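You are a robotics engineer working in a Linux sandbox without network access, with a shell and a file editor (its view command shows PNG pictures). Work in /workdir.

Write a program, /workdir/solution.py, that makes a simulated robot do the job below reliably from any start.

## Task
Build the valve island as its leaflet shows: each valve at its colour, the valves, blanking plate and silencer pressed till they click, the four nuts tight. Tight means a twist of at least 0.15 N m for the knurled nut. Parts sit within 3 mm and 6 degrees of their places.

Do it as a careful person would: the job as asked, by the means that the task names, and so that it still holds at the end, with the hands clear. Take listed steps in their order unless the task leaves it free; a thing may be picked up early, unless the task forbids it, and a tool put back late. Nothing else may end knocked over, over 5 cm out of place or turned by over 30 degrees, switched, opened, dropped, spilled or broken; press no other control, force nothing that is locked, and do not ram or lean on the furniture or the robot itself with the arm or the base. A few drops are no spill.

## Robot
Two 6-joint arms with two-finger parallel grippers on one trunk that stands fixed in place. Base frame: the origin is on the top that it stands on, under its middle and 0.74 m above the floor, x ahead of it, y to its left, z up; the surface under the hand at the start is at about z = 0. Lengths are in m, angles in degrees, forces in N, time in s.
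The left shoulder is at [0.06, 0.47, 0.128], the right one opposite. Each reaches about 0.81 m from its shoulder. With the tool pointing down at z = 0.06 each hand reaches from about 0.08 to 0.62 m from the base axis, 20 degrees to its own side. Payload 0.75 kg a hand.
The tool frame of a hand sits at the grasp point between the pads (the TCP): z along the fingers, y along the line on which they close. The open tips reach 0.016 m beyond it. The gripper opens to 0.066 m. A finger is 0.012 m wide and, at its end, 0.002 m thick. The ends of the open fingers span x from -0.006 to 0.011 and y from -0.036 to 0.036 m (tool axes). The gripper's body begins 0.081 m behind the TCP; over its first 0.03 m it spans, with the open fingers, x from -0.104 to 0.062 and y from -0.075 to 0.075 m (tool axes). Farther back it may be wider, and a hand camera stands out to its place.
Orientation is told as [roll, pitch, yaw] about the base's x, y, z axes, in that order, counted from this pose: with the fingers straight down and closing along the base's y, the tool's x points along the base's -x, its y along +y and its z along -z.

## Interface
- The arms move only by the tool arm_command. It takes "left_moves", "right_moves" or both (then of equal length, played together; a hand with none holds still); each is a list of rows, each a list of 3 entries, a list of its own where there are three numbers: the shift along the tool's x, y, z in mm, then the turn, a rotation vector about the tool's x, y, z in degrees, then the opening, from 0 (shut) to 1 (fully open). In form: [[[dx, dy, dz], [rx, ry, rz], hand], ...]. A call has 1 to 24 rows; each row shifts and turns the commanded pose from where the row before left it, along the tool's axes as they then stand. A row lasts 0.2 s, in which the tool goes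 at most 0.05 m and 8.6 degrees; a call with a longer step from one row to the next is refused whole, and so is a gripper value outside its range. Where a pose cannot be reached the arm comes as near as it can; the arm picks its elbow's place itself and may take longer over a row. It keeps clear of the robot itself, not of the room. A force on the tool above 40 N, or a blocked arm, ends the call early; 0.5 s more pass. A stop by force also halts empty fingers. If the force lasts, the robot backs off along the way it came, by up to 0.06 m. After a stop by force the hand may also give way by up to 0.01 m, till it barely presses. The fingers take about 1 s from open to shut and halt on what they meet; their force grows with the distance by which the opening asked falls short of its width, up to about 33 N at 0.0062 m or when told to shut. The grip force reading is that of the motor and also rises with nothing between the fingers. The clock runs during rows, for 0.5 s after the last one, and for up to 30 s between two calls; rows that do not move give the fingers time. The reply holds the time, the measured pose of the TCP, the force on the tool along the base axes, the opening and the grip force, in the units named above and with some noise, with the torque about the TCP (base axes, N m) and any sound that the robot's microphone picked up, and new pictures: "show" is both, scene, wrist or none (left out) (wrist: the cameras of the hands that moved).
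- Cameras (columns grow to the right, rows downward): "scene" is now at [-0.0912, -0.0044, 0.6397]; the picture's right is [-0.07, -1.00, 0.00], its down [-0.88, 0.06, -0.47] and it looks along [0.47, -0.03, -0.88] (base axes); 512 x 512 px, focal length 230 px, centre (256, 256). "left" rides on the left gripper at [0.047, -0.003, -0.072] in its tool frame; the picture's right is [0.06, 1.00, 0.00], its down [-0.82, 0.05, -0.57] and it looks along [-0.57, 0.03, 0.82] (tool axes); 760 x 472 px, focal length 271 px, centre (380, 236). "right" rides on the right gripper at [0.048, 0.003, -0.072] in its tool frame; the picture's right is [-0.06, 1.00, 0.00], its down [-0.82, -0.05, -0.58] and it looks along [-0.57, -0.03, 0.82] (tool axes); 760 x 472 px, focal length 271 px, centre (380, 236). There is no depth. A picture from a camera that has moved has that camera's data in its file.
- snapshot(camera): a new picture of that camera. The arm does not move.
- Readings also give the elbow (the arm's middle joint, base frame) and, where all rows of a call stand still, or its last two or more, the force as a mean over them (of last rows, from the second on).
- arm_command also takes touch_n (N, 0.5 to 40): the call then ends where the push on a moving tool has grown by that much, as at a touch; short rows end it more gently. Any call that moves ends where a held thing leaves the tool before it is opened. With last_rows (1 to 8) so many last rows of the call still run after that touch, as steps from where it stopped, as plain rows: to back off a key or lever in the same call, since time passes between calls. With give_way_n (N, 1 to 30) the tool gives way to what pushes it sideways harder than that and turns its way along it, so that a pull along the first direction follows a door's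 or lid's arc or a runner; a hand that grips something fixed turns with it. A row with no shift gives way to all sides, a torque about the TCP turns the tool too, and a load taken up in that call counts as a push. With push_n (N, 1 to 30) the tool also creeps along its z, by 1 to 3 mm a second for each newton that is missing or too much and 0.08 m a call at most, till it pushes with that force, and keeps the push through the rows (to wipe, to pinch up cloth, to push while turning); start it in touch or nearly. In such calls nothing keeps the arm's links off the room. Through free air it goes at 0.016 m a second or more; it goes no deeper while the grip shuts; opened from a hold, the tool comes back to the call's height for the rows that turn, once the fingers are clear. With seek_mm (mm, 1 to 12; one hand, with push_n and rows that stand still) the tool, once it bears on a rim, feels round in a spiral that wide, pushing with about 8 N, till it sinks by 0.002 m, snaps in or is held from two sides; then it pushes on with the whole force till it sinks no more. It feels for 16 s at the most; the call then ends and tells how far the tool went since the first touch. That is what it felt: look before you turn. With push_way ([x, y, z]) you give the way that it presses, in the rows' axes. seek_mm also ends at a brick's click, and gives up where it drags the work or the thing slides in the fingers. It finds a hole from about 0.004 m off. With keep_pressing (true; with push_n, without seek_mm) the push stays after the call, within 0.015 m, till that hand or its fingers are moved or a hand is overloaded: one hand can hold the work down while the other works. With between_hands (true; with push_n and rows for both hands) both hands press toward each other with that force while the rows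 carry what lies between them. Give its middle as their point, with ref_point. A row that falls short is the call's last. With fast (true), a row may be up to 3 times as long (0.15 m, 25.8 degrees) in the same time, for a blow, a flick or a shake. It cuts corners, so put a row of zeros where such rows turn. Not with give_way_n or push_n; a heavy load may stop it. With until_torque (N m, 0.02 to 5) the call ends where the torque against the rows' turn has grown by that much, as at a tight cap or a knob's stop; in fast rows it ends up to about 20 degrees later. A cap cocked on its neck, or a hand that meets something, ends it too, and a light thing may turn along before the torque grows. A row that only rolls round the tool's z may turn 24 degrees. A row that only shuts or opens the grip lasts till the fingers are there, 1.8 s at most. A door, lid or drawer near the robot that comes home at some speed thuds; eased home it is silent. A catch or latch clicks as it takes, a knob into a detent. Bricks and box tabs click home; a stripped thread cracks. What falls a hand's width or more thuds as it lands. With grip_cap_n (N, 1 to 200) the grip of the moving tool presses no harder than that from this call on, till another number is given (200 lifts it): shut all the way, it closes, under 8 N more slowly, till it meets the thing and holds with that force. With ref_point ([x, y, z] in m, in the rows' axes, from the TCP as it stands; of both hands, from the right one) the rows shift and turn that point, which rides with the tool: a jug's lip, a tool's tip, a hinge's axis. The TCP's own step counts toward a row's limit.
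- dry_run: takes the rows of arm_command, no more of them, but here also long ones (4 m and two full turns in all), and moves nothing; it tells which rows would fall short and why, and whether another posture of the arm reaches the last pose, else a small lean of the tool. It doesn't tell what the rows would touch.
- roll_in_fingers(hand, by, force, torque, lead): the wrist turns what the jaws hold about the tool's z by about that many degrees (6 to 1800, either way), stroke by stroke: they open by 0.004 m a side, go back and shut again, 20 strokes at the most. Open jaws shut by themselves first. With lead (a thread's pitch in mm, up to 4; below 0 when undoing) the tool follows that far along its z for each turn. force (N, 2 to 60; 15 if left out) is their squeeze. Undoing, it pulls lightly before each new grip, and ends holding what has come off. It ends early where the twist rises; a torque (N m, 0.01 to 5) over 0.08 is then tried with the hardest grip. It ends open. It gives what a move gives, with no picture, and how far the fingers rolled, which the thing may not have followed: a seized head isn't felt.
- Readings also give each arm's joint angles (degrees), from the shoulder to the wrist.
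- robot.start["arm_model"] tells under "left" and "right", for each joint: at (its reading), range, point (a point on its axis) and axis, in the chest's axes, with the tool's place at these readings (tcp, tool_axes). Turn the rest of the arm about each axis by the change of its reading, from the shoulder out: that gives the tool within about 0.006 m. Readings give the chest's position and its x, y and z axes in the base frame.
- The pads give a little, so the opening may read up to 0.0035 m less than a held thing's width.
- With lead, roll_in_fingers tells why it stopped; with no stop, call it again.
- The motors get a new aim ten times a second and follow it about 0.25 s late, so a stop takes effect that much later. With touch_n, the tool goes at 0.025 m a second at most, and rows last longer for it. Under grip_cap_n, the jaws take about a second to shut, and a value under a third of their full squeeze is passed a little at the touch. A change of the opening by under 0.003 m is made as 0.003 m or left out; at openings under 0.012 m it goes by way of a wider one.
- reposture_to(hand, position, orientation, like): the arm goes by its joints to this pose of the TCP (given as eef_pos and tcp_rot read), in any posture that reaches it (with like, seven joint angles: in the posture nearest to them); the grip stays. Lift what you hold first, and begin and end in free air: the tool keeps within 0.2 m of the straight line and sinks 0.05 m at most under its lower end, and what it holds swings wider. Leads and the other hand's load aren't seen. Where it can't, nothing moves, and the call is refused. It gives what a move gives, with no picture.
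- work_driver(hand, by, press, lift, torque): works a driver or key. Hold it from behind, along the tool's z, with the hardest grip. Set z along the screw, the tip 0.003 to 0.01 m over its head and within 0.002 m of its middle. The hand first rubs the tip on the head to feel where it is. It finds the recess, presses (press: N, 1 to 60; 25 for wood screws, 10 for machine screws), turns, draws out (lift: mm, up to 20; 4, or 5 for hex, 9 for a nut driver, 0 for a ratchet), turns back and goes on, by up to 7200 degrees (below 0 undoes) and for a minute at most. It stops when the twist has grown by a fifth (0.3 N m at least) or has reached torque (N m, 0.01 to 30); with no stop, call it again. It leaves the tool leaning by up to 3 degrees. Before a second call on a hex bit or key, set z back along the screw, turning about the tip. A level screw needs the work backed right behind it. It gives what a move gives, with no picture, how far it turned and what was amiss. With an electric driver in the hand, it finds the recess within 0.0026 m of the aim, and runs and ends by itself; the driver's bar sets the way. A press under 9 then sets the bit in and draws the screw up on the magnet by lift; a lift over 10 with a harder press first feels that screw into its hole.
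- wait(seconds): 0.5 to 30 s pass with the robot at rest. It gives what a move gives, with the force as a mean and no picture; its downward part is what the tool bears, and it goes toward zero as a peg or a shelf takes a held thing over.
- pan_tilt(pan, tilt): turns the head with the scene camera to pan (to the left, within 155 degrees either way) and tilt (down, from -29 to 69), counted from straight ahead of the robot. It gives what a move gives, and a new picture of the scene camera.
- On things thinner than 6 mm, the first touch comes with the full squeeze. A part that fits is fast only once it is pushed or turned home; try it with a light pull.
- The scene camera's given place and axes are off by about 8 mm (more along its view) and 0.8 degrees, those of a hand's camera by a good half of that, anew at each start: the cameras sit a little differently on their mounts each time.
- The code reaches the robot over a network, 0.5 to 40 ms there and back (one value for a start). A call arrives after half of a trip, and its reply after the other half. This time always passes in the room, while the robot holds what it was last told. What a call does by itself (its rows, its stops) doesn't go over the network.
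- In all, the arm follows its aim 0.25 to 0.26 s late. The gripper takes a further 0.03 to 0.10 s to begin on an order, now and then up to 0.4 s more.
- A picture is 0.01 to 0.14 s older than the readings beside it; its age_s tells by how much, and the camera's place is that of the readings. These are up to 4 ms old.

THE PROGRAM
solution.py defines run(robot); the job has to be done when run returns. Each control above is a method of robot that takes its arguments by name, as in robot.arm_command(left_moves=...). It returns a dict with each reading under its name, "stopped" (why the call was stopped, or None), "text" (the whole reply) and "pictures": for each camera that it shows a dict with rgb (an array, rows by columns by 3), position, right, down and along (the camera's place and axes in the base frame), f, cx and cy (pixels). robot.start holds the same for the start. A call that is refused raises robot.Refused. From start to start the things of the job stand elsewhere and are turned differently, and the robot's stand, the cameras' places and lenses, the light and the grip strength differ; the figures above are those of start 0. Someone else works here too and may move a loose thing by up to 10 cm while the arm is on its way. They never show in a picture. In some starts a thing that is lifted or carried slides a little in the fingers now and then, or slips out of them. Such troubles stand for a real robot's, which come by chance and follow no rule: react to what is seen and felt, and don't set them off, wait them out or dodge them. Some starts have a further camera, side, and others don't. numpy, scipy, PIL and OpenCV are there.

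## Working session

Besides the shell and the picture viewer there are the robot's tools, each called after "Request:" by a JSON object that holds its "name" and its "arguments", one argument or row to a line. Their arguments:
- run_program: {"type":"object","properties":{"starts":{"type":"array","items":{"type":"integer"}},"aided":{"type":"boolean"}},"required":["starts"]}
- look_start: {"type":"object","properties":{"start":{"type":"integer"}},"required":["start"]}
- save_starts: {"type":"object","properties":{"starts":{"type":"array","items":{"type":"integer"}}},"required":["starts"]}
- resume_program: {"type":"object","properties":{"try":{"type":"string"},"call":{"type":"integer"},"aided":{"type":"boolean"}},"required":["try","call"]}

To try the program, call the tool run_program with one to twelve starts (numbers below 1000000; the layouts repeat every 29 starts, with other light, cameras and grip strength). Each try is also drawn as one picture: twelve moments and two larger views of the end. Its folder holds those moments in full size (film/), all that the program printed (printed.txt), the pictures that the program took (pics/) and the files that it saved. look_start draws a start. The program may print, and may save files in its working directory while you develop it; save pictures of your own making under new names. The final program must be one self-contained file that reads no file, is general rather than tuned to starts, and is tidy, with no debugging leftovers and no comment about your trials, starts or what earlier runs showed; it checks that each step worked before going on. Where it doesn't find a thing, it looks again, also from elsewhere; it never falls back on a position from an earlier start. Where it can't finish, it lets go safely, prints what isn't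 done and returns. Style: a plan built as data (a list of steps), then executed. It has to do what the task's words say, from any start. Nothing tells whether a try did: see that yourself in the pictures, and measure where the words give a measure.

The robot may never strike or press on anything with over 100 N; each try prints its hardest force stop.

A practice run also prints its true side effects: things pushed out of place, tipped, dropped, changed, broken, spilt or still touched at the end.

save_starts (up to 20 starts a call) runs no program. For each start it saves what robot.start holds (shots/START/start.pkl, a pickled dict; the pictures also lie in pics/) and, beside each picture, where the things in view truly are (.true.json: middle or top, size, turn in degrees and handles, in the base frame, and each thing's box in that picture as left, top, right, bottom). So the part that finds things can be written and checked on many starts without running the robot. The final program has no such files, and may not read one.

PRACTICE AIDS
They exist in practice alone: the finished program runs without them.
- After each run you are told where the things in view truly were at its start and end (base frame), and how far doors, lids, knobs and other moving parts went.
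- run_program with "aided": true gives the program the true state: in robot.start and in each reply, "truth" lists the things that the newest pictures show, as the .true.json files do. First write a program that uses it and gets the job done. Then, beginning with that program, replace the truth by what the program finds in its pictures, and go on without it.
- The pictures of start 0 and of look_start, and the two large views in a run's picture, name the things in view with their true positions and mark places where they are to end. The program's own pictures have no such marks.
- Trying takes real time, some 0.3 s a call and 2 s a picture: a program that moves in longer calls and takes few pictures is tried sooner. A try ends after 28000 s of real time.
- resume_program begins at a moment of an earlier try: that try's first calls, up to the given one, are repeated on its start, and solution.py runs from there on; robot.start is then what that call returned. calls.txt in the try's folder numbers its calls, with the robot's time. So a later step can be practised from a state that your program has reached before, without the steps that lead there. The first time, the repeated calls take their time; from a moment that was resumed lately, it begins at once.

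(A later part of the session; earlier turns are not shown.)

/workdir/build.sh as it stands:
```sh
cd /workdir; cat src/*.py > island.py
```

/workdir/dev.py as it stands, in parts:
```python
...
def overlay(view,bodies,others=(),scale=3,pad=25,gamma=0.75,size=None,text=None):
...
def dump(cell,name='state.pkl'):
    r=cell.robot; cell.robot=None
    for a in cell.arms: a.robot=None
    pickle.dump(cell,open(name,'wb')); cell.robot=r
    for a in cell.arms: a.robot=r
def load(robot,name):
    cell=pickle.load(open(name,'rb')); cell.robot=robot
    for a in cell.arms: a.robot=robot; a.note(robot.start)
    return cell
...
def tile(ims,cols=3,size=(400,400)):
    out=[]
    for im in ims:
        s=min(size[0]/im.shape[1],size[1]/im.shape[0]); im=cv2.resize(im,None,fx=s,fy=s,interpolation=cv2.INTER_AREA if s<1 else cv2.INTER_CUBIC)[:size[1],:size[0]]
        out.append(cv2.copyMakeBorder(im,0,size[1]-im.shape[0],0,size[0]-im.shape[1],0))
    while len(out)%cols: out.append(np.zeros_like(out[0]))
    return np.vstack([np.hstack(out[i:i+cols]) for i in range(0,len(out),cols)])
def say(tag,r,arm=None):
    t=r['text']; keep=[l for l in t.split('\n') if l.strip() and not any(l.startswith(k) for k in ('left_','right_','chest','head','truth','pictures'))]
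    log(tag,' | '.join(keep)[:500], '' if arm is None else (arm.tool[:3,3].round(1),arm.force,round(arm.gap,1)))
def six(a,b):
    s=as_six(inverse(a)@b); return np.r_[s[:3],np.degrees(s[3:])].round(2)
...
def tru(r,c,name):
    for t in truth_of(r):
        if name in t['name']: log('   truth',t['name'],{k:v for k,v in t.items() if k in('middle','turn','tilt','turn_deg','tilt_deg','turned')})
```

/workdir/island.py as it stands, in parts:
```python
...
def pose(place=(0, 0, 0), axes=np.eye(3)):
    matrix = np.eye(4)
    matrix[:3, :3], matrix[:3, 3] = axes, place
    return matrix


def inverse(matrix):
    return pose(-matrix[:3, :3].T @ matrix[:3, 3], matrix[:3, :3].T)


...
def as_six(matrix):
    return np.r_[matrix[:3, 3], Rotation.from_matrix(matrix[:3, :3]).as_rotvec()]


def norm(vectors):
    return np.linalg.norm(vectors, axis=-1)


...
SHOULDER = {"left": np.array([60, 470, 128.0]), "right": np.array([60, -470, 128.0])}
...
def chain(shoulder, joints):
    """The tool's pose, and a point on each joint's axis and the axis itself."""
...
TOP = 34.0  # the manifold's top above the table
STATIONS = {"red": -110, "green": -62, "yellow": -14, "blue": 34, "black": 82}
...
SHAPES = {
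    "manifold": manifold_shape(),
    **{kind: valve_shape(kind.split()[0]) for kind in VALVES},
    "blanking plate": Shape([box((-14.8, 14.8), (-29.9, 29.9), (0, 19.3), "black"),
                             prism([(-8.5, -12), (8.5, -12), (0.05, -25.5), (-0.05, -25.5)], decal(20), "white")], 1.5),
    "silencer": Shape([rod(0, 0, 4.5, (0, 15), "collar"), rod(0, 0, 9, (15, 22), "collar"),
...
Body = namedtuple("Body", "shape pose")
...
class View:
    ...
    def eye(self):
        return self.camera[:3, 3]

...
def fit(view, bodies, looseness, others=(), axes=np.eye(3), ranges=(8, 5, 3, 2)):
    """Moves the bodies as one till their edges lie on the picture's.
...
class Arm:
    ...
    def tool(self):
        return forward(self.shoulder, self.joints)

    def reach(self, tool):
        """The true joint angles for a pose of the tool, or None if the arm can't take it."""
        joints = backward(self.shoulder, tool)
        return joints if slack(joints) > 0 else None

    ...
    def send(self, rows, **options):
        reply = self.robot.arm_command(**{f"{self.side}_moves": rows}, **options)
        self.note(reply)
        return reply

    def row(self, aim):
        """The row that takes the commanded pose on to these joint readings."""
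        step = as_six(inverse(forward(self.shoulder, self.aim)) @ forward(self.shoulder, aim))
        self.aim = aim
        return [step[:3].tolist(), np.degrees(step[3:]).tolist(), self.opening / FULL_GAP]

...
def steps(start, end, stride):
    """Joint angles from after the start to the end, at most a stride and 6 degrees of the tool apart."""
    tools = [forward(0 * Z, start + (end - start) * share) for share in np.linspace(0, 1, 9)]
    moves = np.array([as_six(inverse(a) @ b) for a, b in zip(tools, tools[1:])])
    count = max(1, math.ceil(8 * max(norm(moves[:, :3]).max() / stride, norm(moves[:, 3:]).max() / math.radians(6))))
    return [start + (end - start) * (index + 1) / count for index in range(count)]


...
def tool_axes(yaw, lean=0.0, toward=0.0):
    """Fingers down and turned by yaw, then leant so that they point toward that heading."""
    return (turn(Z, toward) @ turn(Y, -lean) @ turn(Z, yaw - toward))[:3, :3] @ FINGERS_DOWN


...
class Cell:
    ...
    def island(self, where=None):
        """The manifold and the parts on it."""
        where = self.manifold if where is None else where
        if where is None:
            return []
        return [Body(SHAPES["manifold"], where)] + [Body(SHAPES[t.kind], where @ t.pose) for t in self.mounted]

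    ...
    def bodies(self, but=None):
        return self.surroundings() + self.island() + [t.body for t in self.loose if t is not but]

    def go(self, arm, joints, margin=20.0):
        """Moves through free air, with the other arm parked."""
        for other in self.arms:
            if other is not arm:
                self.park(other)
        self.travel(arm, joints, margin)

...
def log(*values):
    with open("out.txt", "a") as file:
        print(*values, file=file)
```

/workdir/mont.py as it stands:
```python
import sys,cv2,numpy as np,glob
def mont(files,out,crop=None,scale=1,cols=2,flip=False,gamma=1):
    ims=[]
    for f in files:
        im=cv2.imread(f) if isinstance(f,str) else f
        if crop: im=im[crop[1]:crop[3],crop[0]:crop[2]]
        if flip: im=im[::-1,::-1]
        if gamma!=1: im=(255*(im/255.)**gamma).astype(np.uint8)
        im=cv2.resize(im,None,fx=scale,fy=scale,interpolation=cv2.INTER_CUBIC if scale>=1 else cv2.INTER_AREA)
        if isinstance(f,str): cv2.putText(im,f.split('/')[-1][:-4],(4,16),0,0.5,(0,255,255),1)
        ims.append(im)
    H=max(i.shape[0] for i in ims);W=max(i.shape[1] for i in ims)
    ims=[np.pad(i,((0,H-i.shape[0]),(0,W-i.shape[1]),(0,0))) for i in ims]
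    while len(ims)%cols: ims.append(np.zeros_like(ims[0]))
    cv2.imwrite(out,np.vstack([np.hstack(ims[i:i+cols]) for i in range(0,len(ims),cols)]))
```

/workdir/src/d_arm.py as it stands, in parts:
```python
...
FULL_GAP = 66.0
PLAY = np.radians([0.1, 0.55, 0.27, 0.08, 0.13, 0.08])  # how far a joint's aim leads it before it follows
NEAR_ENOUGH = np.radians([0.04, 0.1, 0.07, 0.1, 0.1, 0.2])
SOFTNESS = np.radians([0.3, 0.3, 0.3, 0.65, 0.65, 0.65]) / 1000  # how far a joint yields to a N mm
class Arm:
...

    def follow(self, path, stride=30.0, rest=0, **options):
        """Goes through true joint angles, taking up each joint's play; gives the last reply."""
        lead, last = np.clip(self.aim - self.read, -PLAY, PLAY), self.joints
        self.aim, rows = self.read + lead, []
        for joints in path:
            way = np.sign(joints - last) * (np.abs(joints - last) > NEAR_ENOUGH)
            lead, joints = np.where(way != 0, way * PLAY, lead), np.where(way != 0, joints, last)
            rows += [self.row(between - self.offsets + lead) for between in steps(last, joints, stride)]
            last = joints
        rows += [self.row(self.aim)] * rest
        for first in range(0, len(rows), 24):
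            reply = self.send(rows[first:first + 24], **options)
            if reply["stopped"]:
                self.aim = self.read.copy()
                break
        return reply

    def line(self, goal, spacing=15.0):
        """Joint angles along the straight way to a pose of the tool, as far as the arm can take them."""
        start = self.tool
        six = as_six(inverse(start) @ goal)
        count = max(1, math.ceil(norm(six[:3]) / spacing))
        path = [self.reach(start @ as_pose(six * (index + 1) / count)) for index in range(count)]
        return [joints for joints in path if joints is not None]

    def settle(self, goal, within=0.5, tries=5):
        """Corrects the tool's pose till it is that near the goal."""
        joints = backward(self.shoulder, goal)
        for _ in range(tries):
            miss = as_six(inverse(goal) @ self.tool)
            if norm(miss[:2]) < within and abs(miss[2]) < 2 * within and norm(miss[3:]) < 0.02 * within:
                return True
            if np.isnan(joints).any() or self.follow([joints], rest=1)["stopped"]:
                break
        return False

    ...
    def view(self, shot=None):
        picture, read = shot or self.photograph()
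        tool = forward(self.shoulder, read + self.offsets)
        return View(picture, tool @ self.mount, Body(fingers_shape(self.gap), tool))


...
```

View /workdir/runs/013_start23/m.png

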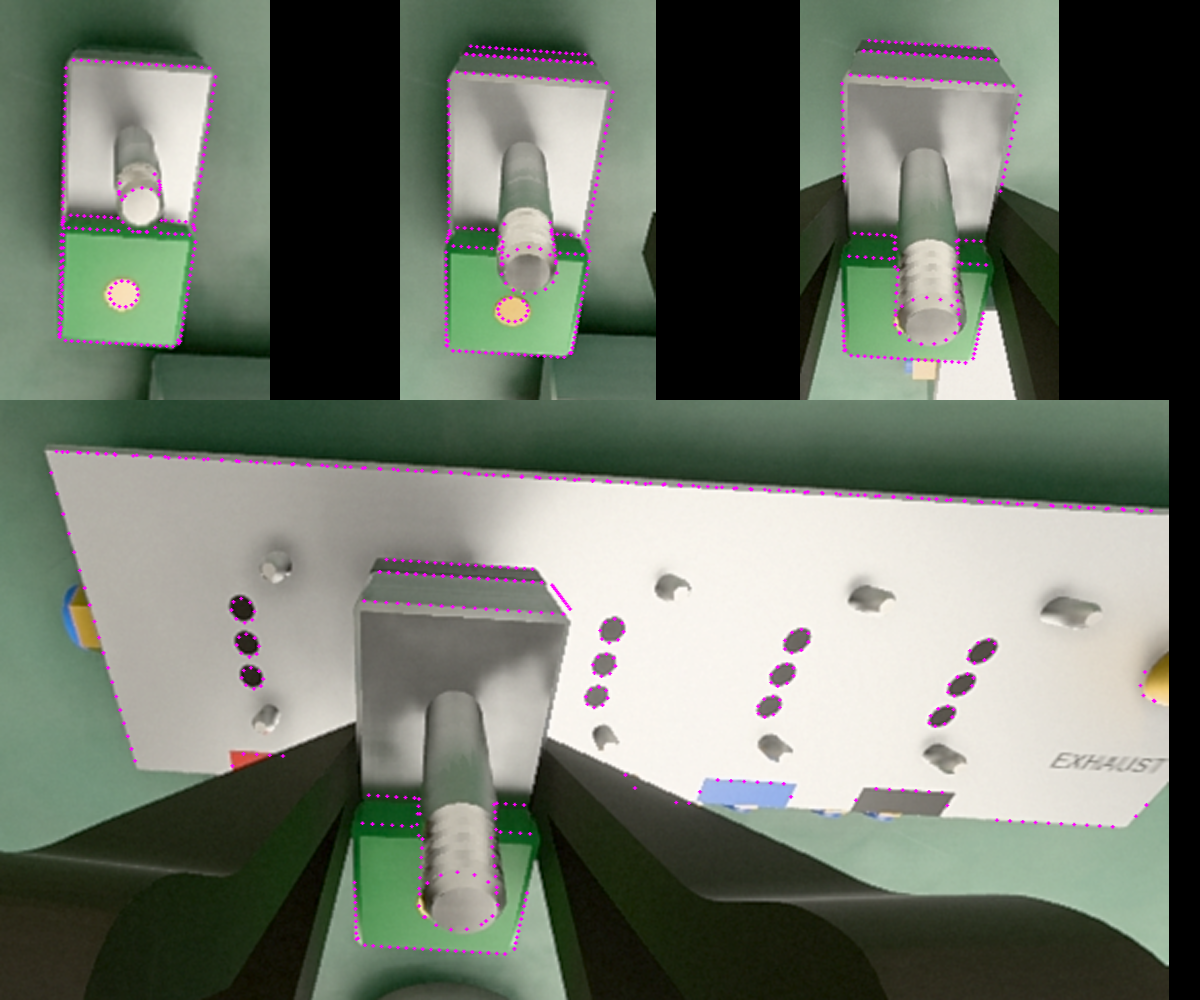

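```bash
cd /workdir && cat > solution.py <<'EOF'
import sys; sys.path.insert(0,'/workdir')
from dev import *
def run(robot):
    c=load(robot,'/workdir/runs/013_start23/state.pkl'); arm=c.arms[0]
    base=arm.tool; q0=arm.read.copy(); arm.aim=q0.copy()
    for dz in (20,20,-20,-10,-10,10,5,5,5,-5,-5,-5,-5,40,-40,0,0):
        base=pose(Z*dz)@base; q=arm.reach(base)-arm.offsets
        rows=[arm.row(b) for b in steps(arm.aim,q,10)]+[arm.row(q)]
        arm.send(rows)
        log(dz,np.degrees(arm.aim-arm.read).round(2),(arm.tool[:3,3]-base[:3,3]).round(1),arm.force)
EOF
```

```text
(no output)
```

Request:
{"name": "resume_program", "arguments": {
  "try": "013_start23",
  "call": 65
}}

```text
start 23: the program ran to its end; ended at 155 s after 17 calls; force stops 0; side effects: vi valve green is still touched; picture: runs/014_start23/film.png
truly, at the start (base frame, m): valve manifold middle [0.204, -0.091, 0.025], turned -103.0 degrees; solenoid coil middle [0.393, -0.16, 0.014], turned 45.0 degrees; solenoid coil middle [0.29, -0.352, 0.014], turned -27.0 degrees; solenoid coil middle [0.333, -0.277, 0.014], turned 70.0 degrees; solenoid coil middle [0.054, -0.176, 0.014], turned 89.0 degrees; red valve middle [0.295, 0.29, 0.036], turned -83.0 degrees; knurled nut middle [0.344, 0.137, 0.007], turned -50.0 degrees; green valve middle [0.338, 0.044, 0.036], turned -105.0 degrees; knurled nut middle [0.377, 0.194, 0.007], turned 81.0 degrees; yellow valve middle [0.087, 0.231, 0.015], turned 129.0 degrees; knurled nut middle [0.497, 0.267, 0.007], turned 114.0 degrees; blue valve middle [0.197, 0.258, 0.015], turned -166.0 degrees; knurled nut middle [0.296, 0.403, 0.007], turned 147.0 degrees; silencer middle [0.417, -0.486, 0.009], turned 167.0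 degrees; blanking plate middle [0.462, -0.318, 0.01], turned -22.0 degrees; valve island leaflet middle [0.627, -0.026, 0.133], turned -87.0 degrees
truly, at the end (base frame, m): valve manifold middle [0.204, -0.091, 0.025], turned -103.0 degrees; solenoid coil middle [0.393, -0.16, 0.014], turned 45.0 degrees; solenoid coil middle [0.29, -0.352, 0.014], turned -27.0 degrees; solenoid coil middle [0.333, -0.277, 0.014], turned 70.0 degrees; solenoid coil middle [0.054, -0.176, 0.014], turned 89.0 degrees; red valve middle [0.295, 0.29, 0.036], turned -83.0 degrees; knurled nut middle [0.344, 0.137, 0.007], turned -50.0 degrees; green valve middle [0.218, -0.036, 0.104], turned -104.0 degrees; yellow valve middle [0.087, 0.231, 0.015], turned 129.0 degrees; knurled nut middle [0.497, 0.267, 0.007], turned 114.0 degrees; blue valve middle [0.197, 0.258, 0.015], turned -166.0 degrees; silencer middle [0.417, -0.486, 0.009], turned 167.0 degrees; blanking plate middle [0.462, -0.318, 0.01], turned -22.0 degrees; silencer holder middle [0.38, -0.405, 0.009], turned -90.0 degrees; valve island leaflet middle [0.627, -0.026, 0.133], turned -87.0 degrees
```

```bash
cd /workdir && cat runs/014_start23/out.txt
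```

```text
20 [-0.05 -0.27 -1.39  0.02  0.72  0.07] [-0.4  2.7 -9.7] [-3.5 11.3 -5.6]
20 [-0.11 -0.09 -2.22  0.06  1.23  0.12] [ -0.1   3.2 -12.4] [-2.9  9.1 -5.6]
-20 [-0.15 -0.27 -0.78 -0.    0.46 -0.04] [ 1.   1.6 -6.5] [ 2.4 -9.1  2. ]
-10 [-0.15 -0.16 -0.72  0.05  0.39 -0.14] [ 0.7  1.7 -5.2] [ 2.4 -7.4  2.7]
-10 [-0.17  0.   -0.45  0.08  0.4  -0.16] [ 1.1  0.7 -2.3] [ 1.1 -2.7  3.2]
10 [-0.2  -0.13 -1.62 -0.02  0.95 -0.07] [ 1.   3.4 -9.6] [-3.2 11.8 -5.1]
5 [-0.2  -0.18 -1.45  0.03  0.91 -0.08] [ 1.   2.7 -9.2] [-4.1 13.2 -5.6]
5 [-0.2  -0.28 -1.84 -0.04  1.09 -0.07] [  1.    3.5 -12.1] [-3.6  9.6 -6.3]
5 [-0.22 -0.21 -1.63  0.02  0.9   0.01] [  1.1   3.2 -10.4] [-3.  10.3 -6.3]
-5 [-0.24 -0.33 -0.96  0.03  0.57 -0.03] [ 1.6  2.1 -8. ] [  2.6 -10.5   2.4]
-5 [-0.21 -0.25 -0.49  0.01  0.39 -0.1 ] [ 1.7  1.1 -4.9] [ 1.9 -7.1  2.2]
-5 [-0.19 -0.2  -0.69 -0.04  0.45 -0.07] [ 1.4  1.6 -5.4] [ 1.5 -7.7  2.4]
-5 [-0.19 -0.12 -1.06 -0.    0.6  -0.07] [ 1.1  2.5 -6.6] [ 3.7 -9.2  2. ]
40 [-0.29 -0.01 -1.92  0.02  0.98  0.13] [  1.7   3.4 -10. ] [-3.4 11.7 -6.1]
-40 [-0.2  -0.19 -0.63  0.02  0.46  0.02] [ 1.4  1.4 -5. ] [ 1.7 -6.4  2.2]
0 [-0.2  -0.19 -0.66  0.02  0.49  0.02] [ 1.4  1.4 -5.2] [ 2.6 -5.4  2.6]
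0 [-0.2  -0.17 -0.74  0.02  0.55  0.02] [ 1.4  1.5 -5.4] [ 2.2 -5.5  2.7]
```

```bash
cd /workdir && cat >> dev.py <<'EOF'
def jac(arm,q=None):
    tool,pts,ax=chain(arm.shoulder,arm.joints if q is None else q)
    return np.vstack([np.cross(ax,tool[:3,3]-pts).T/1000,ax.T])
def torque(arm,r):
    return jac(arm).T@np.r_[r[arm.side+'_ft_force'],r[arm.side+'_moment']]
EOF
cat > solution.py <<'EOF'
import sys; sys.path.insert(0,'/workdir')
from dev import *
def run(robot):
    c=load(robot,'/workdir/runs/013_start23/state.pkl'); arm=c.arms[0]
    log(np.degrees(arm.joints),np.degrees(arm.aim-arm.read))
    q=arm.aim.copy()
    for j,ds in ((1,(-2,-2,1,1,1,-1,-.3,-.3,-.3,.3,.3,.3,.3,.3,.3)),(2,(-2,-2,2,1,-1,-1,.3,.3,.3,.3,.3,-.3,-.3,-.3,-.3))):
      for d in ds:
        q=q+np.eye(6)[j]*np.radians(d); r0=arm.read
        rows=[arm.row(b) for b in steps(arm.aim,q,10)]+[arm.row(q)]
        r=arm.send(rows)
        log(j+1,'%5.1f'%d,'moved',np.degrees(arm.read-r0).round(2),'lag',np.degrees(arm.aim-arm.read).round(2),'tau',torque(arm,r).round(1))
EOF
```

```text
(no output)
```

Request:
{"name": "resume_program", "arguments": {
  "try": "013_start23",
  "call": 65
}}

```text
start 23: the program ran to its end; ended at 164 s after 30 calls; force stops 0; side effects: vi valve green is still touched; picture: runs/015_start23/film.png
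truly, at the start (base frame, m): valve manifold middle [0.204, -0.091, 0.025], turned -103.0 degrees; solenoid coil middle [0.393, -0.16, 0.014], turned 45.0 degrees; solenoid coil middle [0.29, -0.352, 0.014], turned -27.0 degrees; solenoid coil middle [0.333, -0.277, 0.014], turned 70.0 degrees; solenoid coil middle [0.054, -0.176, 0.014], turned 89.0 degrees; red valve middle [0.295, 0.29, 0.036], turned -83.0 degrees; knurled nut middle [0.344, 0.137, 0.007], turned -50.0 degrees; green valve middle [0.338, 0.044, 0.036], turned -105.0 degrees; knurled nut middle [0.377, 0.194, 0.007], turned 81.0 degrees; yellow valve middle [0.087, 0.231, 0.015], turned 129.0 degrees; knurled nut middle [0.497, 0.267, 0.007], turned 114.0 degrees; blue valve middle [0.197, 0.258, 0.015], turned -166.0 degrees; knurled nut middle [0.296, 0.403, 0.007], turned 147.0 degrees; silencer middle [0.417, -0.486, 0.009], turned 167.0 degrees; blanking plate middle [0.462, -0.318, 0.01], turned -22.0 degrees; valve island leaflet middle [0.627, -0.026, 0.133], turned -87.0 degrees
truly, at the end (base frame, m): valve manifold middle [0.204, -0.091, 0.025], turned -103.0 degrees; solenoid coil middle [0.393, -0.16, 0.014], turned 45.0 degrees; solenoid coil middle [0.29, -0.352, 0.014], turned -27.0 degrees; solenoid coil middle [0.333, -0.277, 0.014], turned 70.0 degrees; solenoid coil middle [0.054, -0.176, 0.014], turned 89.0 degrees; red valve middle [0.295, 0.29, 0.036], turned -83.0 degrees; knurled nut middle [0.344, 0.137, 0.007], turned -50.0 degrees; green valve middle [0.22, -0.043, 0.119], turned -104.0 degrees; yellow valve middle [0.087, 0.231, 0.015], turned 129.0 degrees; knurled nut middle [0.497, 0.267, 0.007], turned 114.0 degrees; blue valve middle [0.197, 0.258, 0.015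], turned -166.0 degrees; silencer middle [0.417, -0.486, 0.009], turned 167.0 degrees; blanking plate middle [0.462, -0.318, 0.01], turned -22.0 degrees; silencer holder middle [0.38, -0.405, 0.009], turned -90.0 degrees; valve island leaflet middle [0.627, -0.026, 0.133], turned -87.0 degrees
```

```bash
cd /workdir && cat runs/015_start23/out.txt
```

```text
[-73.24  38.43  56.34   1.63  85.77 120.44] [ 0.58  1.12  1.1  -0.67 -0.87  0.3 ]
2  -2.0 moved [ 0.07  0.    0.21  0.05 -0.13  0.06] lag [ 0.51 -0.88  0.89 -0.72 -0.75  0.23] tau [ 0.6  2.2 -1.4  0.1 -2.7 -0. ]
2  -2.0 moved [ 0.05 -2.67  0.83 -0.01 -0.72  0.09] lag [ 0.46 -0.21  0.06 -0.71 -0.02  0.14] tau [-0.2 -0.4 -5.  -0.2 -4.3  0. ]
2   1.0 moved [-0.   -0.03 -0.02 -0.03  0.18  0.  ] lag [ 0.46  0.81  0.08 -0.68 -0.2   0.14] tau [ 0.6  0.8  1.5  0.2  1.1 -0. ]
2   1.0 moved [ 0.    0.8  -0.33 -0.04  0.25  0.09] lag [ 0.46  1.02  0.4  -0.64 -0.45  0.05] tau [ 0.1  1.5  4.   0.1  2.9 -0. ]
2   1.0 moved [ 0.11  0.66  0.12  0.   -0.19 -0.11] lag [ 0.34  1.36  0.29 -0.64 -0.26  0.16] tau [-0.4 -0.2  0.9 -0.2  1.   0. ]
2  -1.0 moved [ 0.03  0.05 -0.29 -0.07  0.52 -0.06] lag [ 0.32  0.31  0.58 -0.57 -0.78  0.22] tau [ 0.2  2.8  3.7  0.   1.8 -0. ]
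2  -0.3 moved [ 0.   -0.09  0.29  0.19 -0.66 -0.02] lag [ 0.32  0.1   0.29 -0.76 -0.12  0.24] tau [-0.3 -0.9 -4.5 -0.1 -3.6 -0. ]
2  -0.3 moved [ 0.01 -0.02 -0.01 -0.04  0.16  0.01] lag [ 0.31 -0.18  0.3  -0.72 -0.28  0.23] tau [ 0.3  2.4  0.6  0.  -0.9 -0. ]
2  -0.3 moved [-0.02  0.02 -0.08  0.05  0.16 -0.02] lag [ 0.33 -0.5   0.38 -0.78 -0.43  0.25] tau [ 0.   0.5 -3.5 -0.1 -3.5 -0. ]
2   0.3 moved [-0.01 -0.    0.2  -0.02 -0.42 -0.01] lag [ 0.34 -0.2   0.18 -0.76 -0.02  0.26] tau [-0.1 -0.3 -4.9 -0.1 -4.3 -0. ]
2   0.3 moved [ 0.    0.01 -0.05 -0.04  0.18  0.01] lag [ 0.33  0.1   0.23 -0.72 -0.2   0.25] tau [-0.5  1.4 -0.7 -0.1 -1.5  0. ]
2   0.3 moved [-0.04 -0.04  0.21  0.07  0.14 -0.05] lag [ 0.37  0.44  0.02 -0.79 -0.34  0.3 ] tau [0.4 2.9 3.3 0.1 1.4 0. ]
2   0.3 moved [ 0.02  0.01 -0.04 -0.07 -0.28  0.13] lag [ 0.35  0.73  0.06 -0.73 -0.05  0.18] tau [-0.5 -0.6 -2.5 -0.1 -1.9 -0. ]
2   0.3 moved [ 0.01 -0.01 -0.02  0.02  0.25  0.01] lag [ 0.34  1.04  0.08 -0.74 -0.31  0.17] tau [0.2 1.2 2.1 0.  1.4 0. ]
2   0.3 moved [-0.03 -0.01  0.03  0.07 -0.3  -0.04] lag [ 0.38  1.35  0.05 -0.81 -0.01  0.21] tau [-0.2 -0.1  0.9 -0.2  0.8  0. ]
3  -2.0 moved [ 0.03  0.15 -1.25 -0.03  0.07 -0.04] lag [ 0.35  1.2  -0.7  -0.78 -0.08  0.25] tau [-0.   2.9  4.3 -0.2  2.6 -0. ]
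3  -2.0 moved [ 0.02 -0.03 -1.83 -0.01 -0.11 -0.  ] lag [ 0.33  1.22 -0.87 -0.77  0.03  0.25] tau [-0.3  2.7  4.  -0.2  2.5  0. ]
3   2.0 moved [-0.03 -0.03  1.44 -0.01 -0.24  0.02] lag [ 0.35  1.26 -0.31 -0.77  0.27  0.23] tau [-0.1 -1.5 -2.4  0.  -1.3 -0. ]
3   1.0 moved [-0.    0.11  0.05 -0.    0.43 -0.01] lag [ 0.35  1.15  0.65 -0.76 -0.16  0.24] tau [-0.1 -0.9 -0.3 -0.   0.   0. ]
3  -1.0 moved [-0.01  0.03 -0.5  -0.02  0.24  0.  ] lag [ 0.37  1.12  0.14 -0.75 -0.4   0.24] tau [ 0.6  2.4  5.   0.1  3.4 -0. ]
3  -1.0 moved [ 0.05  0.08 -1.02 -0.06  0.05 -0.02] lag [ 0.32  1.03  0.17 -0.68 -0.45  0.25] tau [-0.1  0.8  1.7  0.1  1.4 -0. ]
3   0.3 moved [-0.02  0.1   0.    0.04 -0.24 -0.02] lag [ 0.34  0.93  0.46 -0.72 -0.21  0.27] tau [ 0.2  1.1  1.7 -0.   0.9 -0. ]
3   0.3 moved [ 0.03 -0.1   0.59 -0.07 -0.22  0.11] lag [ 0.31  1.04  0.17 -0.64  0.01  0.16] tau [-0.2 -1.2 -2.2 -0.2 -1.4 -0. ]
3   0.3 moved [-0.06  0.04  0.64  0.14 -0.06 -0.1 ] lag [ 0.37  0.99 -0.17 -0.78  0.07  0.26] tau [-0.   1.4  2.2 -0.1  1.2  0. ]
3   0.3 moved [ 0.03  0.04  0.16 -0.04 -0.06  0.02] lag [ 0.35  0.96 -0.02 -0.75  0.13  0.24] tau [ 0.2  0.4  0.7 -0.1  0.3  0. ]
3   0.3 moved [-0.   -0.02  0.63 -0.02 -0.24 -0.02] lag [ 0.35  0.98 -0.35 -0.73  0.37  0.26] tau [-0.3 -0.5 -2.2 -0.2 -1.8  0. ]
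3  -0.3 moved [ 0.02 -0.02 -0.16 -0.04  0.31  0.03] lag [ 0.33  1.   -0.5  -0.69  0.06  0.23] tau [0.4 2.7 4.4 0.1 2.6 0. ]
3  -0.3 moved [-0.02  0.01 -0.05  0.04 -0.1  -0.02] lag [ 0.35  0.99 -0.75 -0.73  0.15  0.25] tau [ 0.4  1.5  0.6  0.3 -0.2  0. ]
3  -0.3 moved [ 0.04  0.05 -0.74 -0.07  0.39  0.06] lag [ 0.31  0.95 -0.31 -0.66 -0.23  0.19] tau [0.3 2.6 4.3 0.2 2.5 0. ]
3  -0.3 moved [-0.02 -0.09  0.    0.04 -0.05 -0.02] lag [ 0.33  1.03 -0.61 -0.69 -0.18  0.2 ] tau [ 0.3  3.   4.   0.2  2.3 -0. ]
```

```bash
cd /workdir && cat > solution.py <<'EOF'
import sys; sys.path.insert(0,'/workdir')
from dev import *
def run(robot):
    c=load(robot,'/workdir/runs/010_start23/state.pkl'); rng=np.random.default_rng(0); data=[]
    c.loose=[t for t in c.loose if t.likeness>0.7]
    for arm in c.arms:
        s=1 if arm.side=='left' else -1
        for k in range(7):
            while True:
                T=pose([rng.uniform(150,400),s*rng.uniform(-60,350),190],tool_axes(rng.uniform(-120,120)))
                q=arm.reach(T)
                if q is not None and arm.reach(pose(-Z*60)@T) is not None: break
            c.go(arm,q); base=T; arm.aim=arm.read.copy()
            for d in ([0,0,-25],[0,0,-25],[0,0,15],[15,0,0],[-15,0,0],[0,15,0],[0,-15,0],[0,0,-15],[0,0,-3],[0,0,3],[0,0,3],[0,0,3]):
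                base=pose(d)@base; q=arm.reach(base)
                if q is None: continue
                q=q-arm.offsets
                r=arm.send([arm.row(b) for b in steps(arm.aim,q,12)]+[arm.row(q)])
                data.append((arm.side,k,d,arm.aim.copy(),arm.read.copy(),arm.offsets,np.array(r[arm.side+'_ft_force']),np.array(r[arm.side+'_moment'])))
    pickle.dump(data,open('d.pkl','wb'))
EOF
```

```text
(no output)
```

Request:
{"name": "resume_program", "arguments": {
  "try": "010_start23",
  "call": 51
}}

```text
start 23: the program ran to its end; ended at 367 s after 187 calls; force stops 0; side effects: none; picture: runs/016_start23/film.png
truly, at the start (base frame, m): valve manifold middle [0.204, -0.091, 0.025], turned -103.0 degrees; solenoid coil middle [0.393, -0.16, 0.014], turned 45.0 degrees; solenoid coil middle [0.29, -0.352, 0.014], turned -27.0 degrees; solenoid coil middle [0.333, -0.277, 0.014], turned 70.0 degrees; solenoid coil middle [0.054, -0.176, 0.014], turned 89.0 degrees; red valve middle [0.295, 0.29, 0.036], turned -83.0 degrees; knurled nut middle [0.344, 0.137, 0.007], turned -50.0 degrees; green valve middle [0.338, 0.044, 0.036], turned -105.0 degrees; knurled nut middle [0.377, 0.194, 0.007], turned 81.0 degrees; yellow valve middle [0.087, 0.231, 0.015], turned 129.0 degrees; knurled nut middle [0.497, 0.267, 0.007], turned 114.0 degrees; blue valve middle [0.197, 0.258, 0.015], turned -166.0 degrees; knurled nut middle [0.296, 0.403, 0.007], turned 147.0 degrees; silencer middle [0.417, -0.486, 0.009], turned 167.0 degrees; blanking plate middle [0.462, -0.318, 0.01], turned -22.0 degrees; valve island leaflet middle [0.627, -0.026, 0.133], turned -87.0 degrees
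truly, at the end (base frame, m): valve manifold middle [0.204, -0.091, 0.025], turned -103.0 degrees; solenoid coil middle [0.393, -0.16, 0.014], turned 45.0 degrees; solenoid coil middle [0.29, -0.352, 0.014], turned -27.0 degrees; solenoid coil middle [0.333, -0.277, 0.014], turned 70.0 degrees; solenoid coil middle [0.054, -0.176, 0.014], turned 89.0 degrees; red valve middle [0.295, 0.29, 0.036], turned -83.0 degrees; knurled nut middle [0.344, 0.137, 0.007], turned -50.0 degrees; green valve middle [0.338, 0.044, 0.036], turned -105.0 degrees; knurled nut middle [0.377, 0.194, 0.007], turned 81.0 degrees; yellow valve middle [0.087, 0.231, 0.015], turned 129.0 degrees; knurled nut middle [0.497, 0.267, 0.007], turned 114.0 degrees; blue valve middle [0.197, 0.258, 0.015], turned -166.0 degrees; knurled nut middle [0.296, 0.403, 0.007], turned 147.0 degrees; silencer middle [0.417, -0.486, 0.009], turned 167.0 degrees; blanking plate middle [0.462, -0.318, 0.01], turned -22.0 degrees; valve island leaflet middle [0.627, -0.026, 0.133], turned -87.0 degrees
```

```bash
cd /workdir && cat > t28.py <<'EOF'
from dev import *
data=pickle.load(open('runs/016_start23/d.pkl','rb'))
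rows=[]
for side,k,d,aim,read,off,F,M in data:
    tool,pts,ax=chain(SHOULDER[side],read+off)
    tw=np.cross(ax,pts[3]-pts)@F/1000; tt=np.cross(ax,tool[:3,3]-pts)@F/1000; tm=ax@M
    rows.append((side+str(k),np.degrees(aim-read),tw,tt,tm,F,np.degrees(read)))
keys=sorted({r[0] for r in rows})
def demean(i):
    out=[]
    for k in keys:
        a=np.array([r[i] for r in rows if r[0]==k]); out.append(a-a.mean(0))
    return np.vstack(out)
lag,tw,tt,tm=[demean(i) for i in (1,2,3,4)]
for j in range(6):
    for name,A in (('wrist',tw[:,[j]]),('tcp',tt[:,[j]]),('both',np.c_[tw[:,j],tt[:,j]-tw[:,j],tm[:,j]])):
        co=np.linalg.lstsq(A,lag[:,j],rcond=None)[0]; print(j+1,name,co,'sd',lag[:,j].std().round(2),'res',(lag[:,j]-A@co).std().round(2))
for k in keys:
    a=np.array([r[2] for r in rows if r[0]==k]); print(k,[r[6] for r in rows if r[0]==k][0].round(),a.min(0)[:3],a.max(0)[:3])
EOF
python3 t28.py
```

```text
1 wrist [-0.21] sd 0.13 res 0.12
1 tcp [-0.21] sd 0.13 res 0.12
1 both [-0.16 -3.11  0.76] sd 0.13 res 0.12
2 wrist [-0.31] sd 0.45 res 0.16
2 tcp [-0.04] sd 0.45 res 0.45
2 both [-0.28  0.05 -0.09] sd 0.45 res 0.13
3 wrist [-0.27] sd 0.42 res 0.18
3 tcp [-0.13] sd 0.42 res 0.22
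3 both [-0.3  -0.01 -0.23] sd 0.42 res 0.17
4 wrist [0.] sd 0.06 res 0.06
4 tcp [0.] sd 0.06 res 0.06
4 both [0.   0.   0.11] sd 0.06 res 0.06
5 wrist [0.] sd 0.23 res 0.23
5 tcp [0.06] sd 0.23 res 0.21
5 both [ 0.    0.   -0.64] sd 0.23 res 0.16
6 wrist [0.] sd 0.17 res 0.17
6 tcp [-2.36e+14] sd 0.17 res 0.17
6 both [ 0.   -0.   -1.94] sd 0.17 res 0.16
left0 [-60.  28.  61.   1.  92.  51.] [-0.21 -2.35 -1.61] [0.47 3.14 1.75]
left1 [ -65.  -26.  126.    0.   80. -164.] [-0.18 -1.18 -1.48] [0.33 2.2  1.78]
left2 [-44.  -3. 104.  -0.  79. -54.] [-0.38 -1.64 -1.6 ] [0.25 2.1  2.05]
left3 [-32.   5.  94.  -0.  81.  88.] [-0.38 -1.78 -1.57] [0.41 2.52 1.78]
left4 [-53. -26. 126.   0.  80. -63.] [-0.2  -1.14 -1.44] [0.3  1.77 1.69]
left5 [-66.   8.  91.   0.  82.  48.] [-0.29 -1.73 -1.47] [0.16 2.76 1.84]
left6 [ -65.  -14.  115.    0.   78. -100.] [-0.35 -1.36 -1.38] [0.32 2.43 2.  ]
right0 [ 59.  19.  77.  -7.  86. -62.] [-0.53 -2.28 -1.79] [0.62 3.21 2.04]
right1 [39. 12. 86. -7. 83.  1.] [-0.33 -1.3  -1.53] [0.66 2.51 2.03]
right2 [ 57.  20.  75.  -7.  86. 143.] [-0.35 -1.88 -1.49] [0.59 3.13 1.91]
right3 [52. 12. 86. -7. 84. 95.] [-0.53 -1.39 -1.56] [0.35 2.7  1.8 ]
right4 [ 41. -16. 119.  -7.  78. -66.] [-0.3  -1.37 -1.53] [0.2  1.77 1.88]
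right5 [ 61.  -1. 102.  -7.  79. 102.] [-0.44 -1.15 -1.57] [0.21 2.29 1.82]
right6 [61. 21. 73. -6. 87. 85.] [-0.48 -2.14 -1.71] [0.48 2.95 1.91]
```

```bash
cd /workdir && cat >> t28.py <<'EOF'
print()
for j in (0,1,2,4):
  for sgn in (1,-1):
    A=[];T=[];E=[]
    for a,b,da,db in zip(rows,rows[1:],data,data[1:]):
        if a[0]!=b[0]: continue
        mv=b[6][j]-a[6][j]
        if mv*sgn>0.5:
            m=np.mean([r[1][j]+0.29*r[2][j]*(j in(1,2)) for r in rows if r[0]==a[0]])
            A.append([1,b[6][1]]); T.append(b[2][j]); E.append((b[1][j]-m, b[1][j]-(a[1][j]+0.29*a[2][j])))
    A,T,E=np.array(A),np.array(T),np.array(E)
    co=np.linalg.lstsq(A,T,rcond=None)[0]; ce=np.linalg.lstsq(A,E,rcond=None)[0]
    print(j+1,sgn,len(T),'tau',co.round(3),(T-A@co).std().round(2),'lead',np.round(ce.T,3).tolist(),(E-A@ce).std(0))
EOF
python3 t28.py | tail -8
```

```text
1 1 28 tau [-0.13 -0.  ] 0.25 lead [[0.189, -0.002], [0.205, -0.005]] [0.11 0.21]
1 -1 28 tau [0.12 0.  ] 0.23 lead [[-0.133, 0.002], [-0.245, 0.006]] [0.09 0.16]
2 1 42 tau [-1.09 -0.01] 0.35 lead [[0.357, 0.007], [0.365, 0.005]] [0.12 0.21]
2 -1 21 tau [2.26 0.03] 0.2 lead [[-0.754, -0.008], [-0.743, -0.01]] [0.11 0.16]
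3 1 58 tau [-1.27 -0.  ] 0.2 lead [[0.359, -0.0], [0.392, 0.0]] [0.18 0.24]
3 -1 44 tau [1.55 0.  ] 0.33 lead [[-0.45, -0.002], [-0.496, 0.002]] [0.19 0.2 ]
5 1 47 tau [0. 0.] 0.0 lead [[0.148, -0.0], [0.108, 0.0]] [0.16 0.26]
5 -1 48 tau [0. 0.] 0.0 lead [[-0.179, 0.002], [-0.091, -0.0]] [0.18 0.24]
```

```bash
cd /workdir && python3 - <<'EOF'
s=open('src/d_arm.py').read()
s=s.replace('''PLAY = np.radians([0.1, 0.55, 0.27, 0.08, 0.13, 0.08])  # how far a joint's aim leads it before it follows
''','''PLAY = np.radians([0.12, 0.5, 0.33, 0.08, 0.13, 0.08])  # how far a joint's aim leads it before it follows
''')
old=s[s.index('    def follow(self'):s.index('    def line(self')]
new='''    def feel_aim(self):
        """Reckons from the motors' load where the shoulder and the elbow are really aimed."""
        _, points, axes = chain(self.shoulder, self.joints)
        load = np.cross(axes, points[3] - points) @ self.force - [0, 600, 150, 0, 0, 0]
        self.aim = self.read + np.where([0, 1, 1, 0, 0, 0], -SOFTNESS * load, np.clip(self.aim - self.read, -PLAY, PLAY))

    def follow(self, path, stride=30.0, rest=1, **options):
        """Goes through true joint angles, taking up each joint's play; gives the last reply."""
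        play = PLAY + np.eye(6)[1] * 0.007 * self.joints[1]
        lead, last, first_pose = np.clip(self.aim - self.read, -play, play), self.joints, self.tool
        self.aim, rows = self.read + lead, []
        for joints in path:
            way = np.sign(joints - last) * (np.abs(joints - last) > NEAR_ENOUGH)
            lead, joints = np.where(way != 0, way * play, lead), np.where(way != 0, joints, last)
            rows += [self.row(between - self.offsets + lead) for between in steps(last, joints, stride)]
            last = joints
        rows += [self.row(self.aim)] * rest
        for first in range(0, len(rows), 24):
            reply = self.send(rows[first:first + 24], **options)
            if reply["stopped"]:
                self.aim = self.read.copy()
                break
        if reply["stopped"] or options or norm(as_six(inverse(first_pose) @ self.tool) * [1, 1, 1, 200, 200, 200]) > 30:
            self.feel_aim()
        return reply

'''
s=s.replace(old,new).replace("self.follow([joints], rest=1)","self.follow([joints])")
open('src/d_arm.py','w').write(s)
EOF
cat > solution.py <<'EOF'
import sys; sys.path.insert(0,'/workdir')
from dev import *
def look(c,arm,seat,tag):
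    kind=c.held.kind; v=arm.view(); tool=v.hiding[0].pose
    f=fit(v,[Body(SHAPES[kind],tool@c.held.pose)],[2,1,2,2,4,2],c.bodies(),ranges=(8,5,3,2))
    slip=six(tool@c.held.pose,f.pose); c.held.pose=inverse(tool)@f.pose
    g=fit(v,c.island(),[3,3,3,1,1,1],[Body(SHAPES[kind],f.pose)],ranges=(10,7,5,3,2))
    log(tag,round(f.quality,2),round(g.quality,2),'slip',slip,'rel',six(g.pose@seat,f.pose))
    return g.pose@seat
def run(robot):
    c=load(robot,'/workdir/runs/013_start23/state.pkl'); arm=c.arms[0]; arm.aim=arm.read.copy(); arm.feel_aim()
    seat=pose([STATIONS['green'],0,TOP])
    S=look(c,arm,seat,'a')
    for h in (14,11):
        goal=S@pose(Z*h)@inverse(c.held.pose)
        arm.follow(arm.line(goal),stride=10); log('miss',six(S@pose(Z*h),arm.tool@c.held.pose))
        S=look(c,arm,seat,'b')
    for h in (6,2,-2,-6,-10):
        goal=S@pose(Z*h)@inverse(c.held.pose)
        r=arm.follow([arm.reach(goal)],stride=5); say(h,r,arm)
        look(c,arm,seat,'c')
    r=arm.send([arm.row(arm.aim)]*5,push_n=15); say('push15',r,arm); look(c,arm,seat,'d')
    r=arm.send([arm.row(arm.aim)]*10,push_n=30); say('push30',r,arm); look(c,arm,seat,'e')
    tru(r,c,'green')
    dump(c)
EOF
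sed -i "s/if k in('middle','turn','tilt','turn_deg','tilt_deg','turned')/if k in('centre','yaw','tilt','foot_top_z')/" dev.py; sh build.sh
```

```text
(no output)
```

Request:
{"name": "resume_program", "arguments": {
  "try": "013_start23",
  "call": 65,
  "aided": true
}}

```text
start 23: the program ran to its end; ended at 151 s after 19 calls; force stops 1, the hardest at 44 N; side effects: vi valve green is still touched; picture: runs/017_start23/film.png
truly, at the start (base frame, m): valve manifold middle [0.204, -0.091, 0.025], turned -103.0 degrees; solenoid coil middle [0.393, -0.16, 0.014], turned 45.0 degrees; solenoid coil middle [0.29, -0.352, 0.014], turned -27.0 degrees; solenoid coil middle [0.333, -0.277, 0.014], turned 70.0 degrees; solenoid coil middle [0.054, -0.176, 0.014], turned 89.0 degrees; red valve middle [0.295, 0.29, 0.036], turned -83.0 degrees; knurled nut middle [0.344, 0.137, 0.007], turned -50.0 degrees; green valve middle [0.338, 0.044, 0.036], turned -105.0 degrees; knurled nut middle [0.377, 0.194, 0.007], turned 81.0 degrees; yellow valve middle [0.087, 0.231, 0.015], turned 129.0 degrees; knurled nut middle [0.497, 0.267, 0.007], turned 114.0 degrees; blue valve middle [0.197, 0.258, 0.015], turned -166.0 degrees; knurled nut middle [0.296, 0.403, 0.007], turned 147.0 degrees; silencer middle [0.417, -0.486, 0.009], turned 167.0 degrees; blanking plate middle [0.462, -0.318, 0.01], turned -22.0 degrees; valve island leaflet middle [0.627, -0.026, 0.133], turned -87.0 degrees
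truly, at the end (base frame, m): valve manifold middle [0.204, -0.091, 0.025], turned -103.0 degrees; solenoid coil middle [0.393, -0.16, 0.014], turned 45.0 degrees; solenoid coil middle [0.29, -0.352, 0.014], turned -27.0 degrees; solenoid coil middle [0.333, -0.277, 0.014], turned 70.0 degrees; solenoid coil middle [0.054, -0.176, 0.014], turned 89.0 degrees; red valve middle [0.295, 0.29, 0.036], turned -83.0 degrees; green valve middle [0.226, -0.043, 0.08], turned -104.0 degrees; yellow valve middle [0.087, 0.231, 0.015], turned 129.0 degrees; knurled nut middle [0.497, 0.267, 0.007], turned 114.0 degrees; blue valve middle [0.197, 0.258, 0.015], turned -166.0 degrees; silencer middle [0.417, -0.486, 0.009], turned 167.0 degrees; blanking plate middle [0.462, -0.318, 0.01], turned -22.0 degrees; silencer holder middle [0.38, -0.405, 0.009], turned -90.0 degrees; valve island leaflet middle [0.627, -0.026, 0.133], turned -87.0 degrees
```

```bash
cd /workdir && cat runs/017_start23/out.txt
```

```text
a 0.71 0.85 slip [-0.1   0.03  0.04  0.02  0.1   0.06] rel [ 2.06 -2.69 34.38  1.08  0.39 -0.33]
miss [-1.66  2.28 -0.72  0.37 -0.24 -0.01]
b 0.67 0.77 slip [ 0.    0.02 -0.03  0.07  0.02 -0.05] rel [-2.52  2.3  13.12  0.68 -0.27  0.28]
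miss [-2.81  1.9  -0.59 -0.22  0.18  0.42]
b 0.7 0.86 slip [-0.   -0.05  0.04 -0.16 -0.01  0.  ] rel [-3.21  2.69 10.59 -0.6   0.47  0.05]
6 time_s: 140.2 | left joints allow a turn about the tool's z of: [50.0, -290.0] (array([223.3, -31. ,  77.2]), array([  5.8, -15.2,   6.1]), 29.3)
c 0.68 0.75 slip [-0.07 -0.09  0.08 -0.25  0.07  0.03] rel [-1.66  2.11 10.58  0.4   0.08  0.43]
2 time_s: 141.5 | left joints allow a turn about the tool's z of: [50.0, -290.0] (array([223.3, -32.2,  76.6]), array([ 2.1, -1.2, 20.9]), 29.3)
c 0.68 0.82 slip [ 0.01 -0.7   0.12 -1.51  0.06 -0.18] rel [-0.37  3.31 10.18 -0.76 -0.36  0.42]
-2 time_s: 143.1 | left joints allow a turn about the tool's z of: [50.0, -290.0] (array([222.9, -32.1,  76.1]), array([ 1.2, -0.3, 30.9]), 29.3)
c 0.54 0.87 slip [-0.96 -0.    0.6   0.83  1.57 -0.3 ] rel [-1.26  4.09 10.35  2.13  0.95  0.12]
-6 time_s: 145.1 | left joints allow a turn about the tool's z of: [50.0, -290.0] | stops so far: 1, the hardest at 44 N | stopped in row 5 (left hand): the force on the tool passed its limit at 44 N (the readings are from after the stop); the commanded pose is now the measured one (array([224.2, -33.2,  70.2]), array([ 2.7, -6.2,  1.9]), 29.3)
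c 0.53 0.83 slip [-0.61 -2.33 -1.17 -2.02  0.86 -0.07] rel [ 0.29  2.51  3.14 -0.65  0.15  0.44]
-10 time_s: 146.7 | left joints allow a turn about the tool's z of: [50.0, -290.0] | stops so far: 1, the hardest at 44 N (array([223.7, -33.8,  70.6]), array([  3.4, -10.6,   9.9]), 29.3)
c 0.59 0.83 slip [-0.6  -0.27 -2.16  0.24  0.6  -0.22] rel [ 0.85  3.06  1.8   1.6  -0.15 -0.53]
push15 time_s: 148.4 | left joints allow a turn about the tool's z of: [50.0, -290.0] | stops so far: 1, the hardest at 44 N (array([224.3, -35.7,  70.1]), array([ 2.7, -4.6, 15.8]), 29.4)
d 0.3 0.81 slip [-0.8  -1.02  0.35 -3.49  0.3  -0.81] rel [ 2.11  3.5   1.37 -1.28 -0.56 -1.34]
push30 time_s: 151.2 | left joints allow a turn about the tool's z of: [50.0, -290.0] | stops so far: 1, the hardest at 44 N (array([225.3, -39.3,  70.2]), array([-1.9,  4.5, 31.2]), 29.4)
e 0.31 0.79 slip [-0.23  0.24  0.33 -0.38  0.19  0.2 ] rel [ 5.81  6.32  1.82 -0.47 -1.62 -0.97]
   truth green valve {'centre': [0.226, -0.043, 0.08], 'yaw': -104.0, 'tilt': 4, 'foot_top_z': [0.043, 0.117]}
```

```bash
cd /workdir && cat >> dev.py <<'EOF'
def look(c,arm,seat,tag,ims=None):
    kind=c.held.kind; v=arm.view(); tool=v.hiding[0].pose
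    f=fit(v,[Body(SHAPES[kind],tool@c.held.pose)],[2,1,2,2,4,2],c.bodies(),ranges=(14,10,7,5,3,2))
    slip=six(tool@c.held.pose,f.pose); c.held.pose=inverse(tool)@f.pose
    g=fit(v,c.island(),[3,3,3,1,1,1],[Body(SHAPES[kind],f.pose)],ranges=(10,7,5,3,2))
    log(tag,round(f.quality,2),round(g.quality,2),'slip',slip,'rel',six(g.pose@seat,f.pose))
    if ims is not None: ims.append(overlay(v,[Body(SHAPES[kind],f.pose),Body(SHAPES['manifold'],g.pose)],size=(640,400)))
    return g.pose@seat
EOF
sed -i "s/('left_','right_','chest','head','truth','pictures')/('left_','right_','chest','head','truth','pictures','left joints allow','right joints allow','stops so far')/" dev.py
cat > solution.py <<'EOF'
import sys; sys.path.insert(0,'/workdir')
from dev import *
def run(robot):
    c=load(robot,'/workdir/runs/013_start23/state.pkl'); arm=c.arms[0]; arm.aim=arm.read.copy(); arm.feel_aim()
    seat=pose([STATIONS['green'],0,TOP]); ims=[]
    S=look(c,arm,seat,'a')
    off=np.zeros(2)
    for k in range(12):
        want=S@pose(Z*14); goal=want@pose([*off,0])@inverse(c.held.pose)
        arm.follow([arm.reach(pose(Z*8)@goal),arm.reach(goal)],stride=10); m=six(want,arm.tool@c.held.pose); log('miss',m)
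        if norm(m[:2])<0.8: break
    S=look(c,arm,seat,'b',ims)
    r=arm.send([arm.row(arm.aim)]*3,push_n=12,seek_mm=5); say('seek',r,arm); look(c,arm,seat,'d',ims); tru(r,c,'green')
    r=arm.send([arm.row(arm.aim)]*10,push_n=30); say('push30',r,arm); look(c,arm,seat,'e',ims)
    tru(r,c,'green')
    cv2.imwrite('m.png',tile(ims,2,(640,400)))
    dump(c)
EOF
sh build.sh
```

```text
(no output)
```

Request:
{"name": "resume_program", "arguments": {
  "try": "013_start23",
  "call": 65,
  "aided": true
}}

```text
start 23: the program ran to its end; ended at 172 s after 18 calls; force stops 0; side effects: vi valve green is still touched; picture: runs/018_start23/film.png
truly, at the start (base frame, m): valve manifold middle [0.204, -0.091, 0.025], turned -103.0 degrees; solenoid coil middle [0.393, -0.16, 0.014], turned 45.0 degrees; solenoid coil middle [0.29, -0.352, 0.014], turned -27.0 degrees; solenoid coil middle [0.333, -0.277, 0.014], turned 70.0 degrees; solenoid coil middle [0.054, -0.176, 0.014], turned 89.0 degrees; red valve middle [0.295, 0.29, 0.036], turned -83.0 degrees; knurled nut middle [0.344, 0.137, 0.007], turned -50.0 degrees; green valve middle [0.338, 0.044, 0.036], turned -105.0 degrees; knurled nut middle [0.377, 0.194, 0.007], turned 81.0 degrees; yellow valve middle [0.087, 0.231, 0.015], turned 129.0 degrees; knurled nut middle [0.497, 0.267, 0.007], turned 114.0 degrees; blue valve middle [0.197, 0.258, 0.015], turned -166.0 degrees; knurled nut middle [0.296, 0.403, 0.007], turned 147.0 degrees; silencer middle [0.417, -0.486, 0.009], turned 167.0 degrees; blanking plate middle [0.462, -0.318, 0.01], turned -22.0 degrees; valve island leaflet middle [0.627, -0.026, 0.133], turned -87.0 degrees
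truly, at the end (base frame, m): valve manifold middle [0.204, -0.09, 0.025], turned -103.0 degrees; solenoid coil middle [0.393, -0.16, 0.014], turned 45.0 degrees; solenoid coil middle [0.29, -0.352, 0.014], turned -27.0 degrees; solenoid coil middle [0.333, -0.277, 0.014], turned 70.0 degrees; solenoid coil middle [0.054, -0.176, 0.014], turned 89.0 degrees; red valve middle [0.295, 0.29, 0.036], turned -83.0 degrees; knurled nut middle [0.344, 0.137, 0.007], turned -50.0 degrees; green valve middle [0.221, -0.035, 0.07], turned -104.0 degrees; yellow valve middle [0.087, 0.231, 0.015], turned 129.0 degrees; knurled nut middle [0.497, 0.267, 0.007], turned 114.0 degrees; blue valve middle [0.197, 0.258, 0.015], turned -166.0 degrees; silencer middle [0.417, -0.486, 0.009], turned 167.0 degrees; blanking plate middle [0.462, -0.318, 0.01], turned -22.0 degrees; silencer holder middle [0.38, -0.405, 0.009], turned -90.0 degrees; valve island leaflet middle [0.627, -0.026, 0.133], turned -87.0 degrees
```

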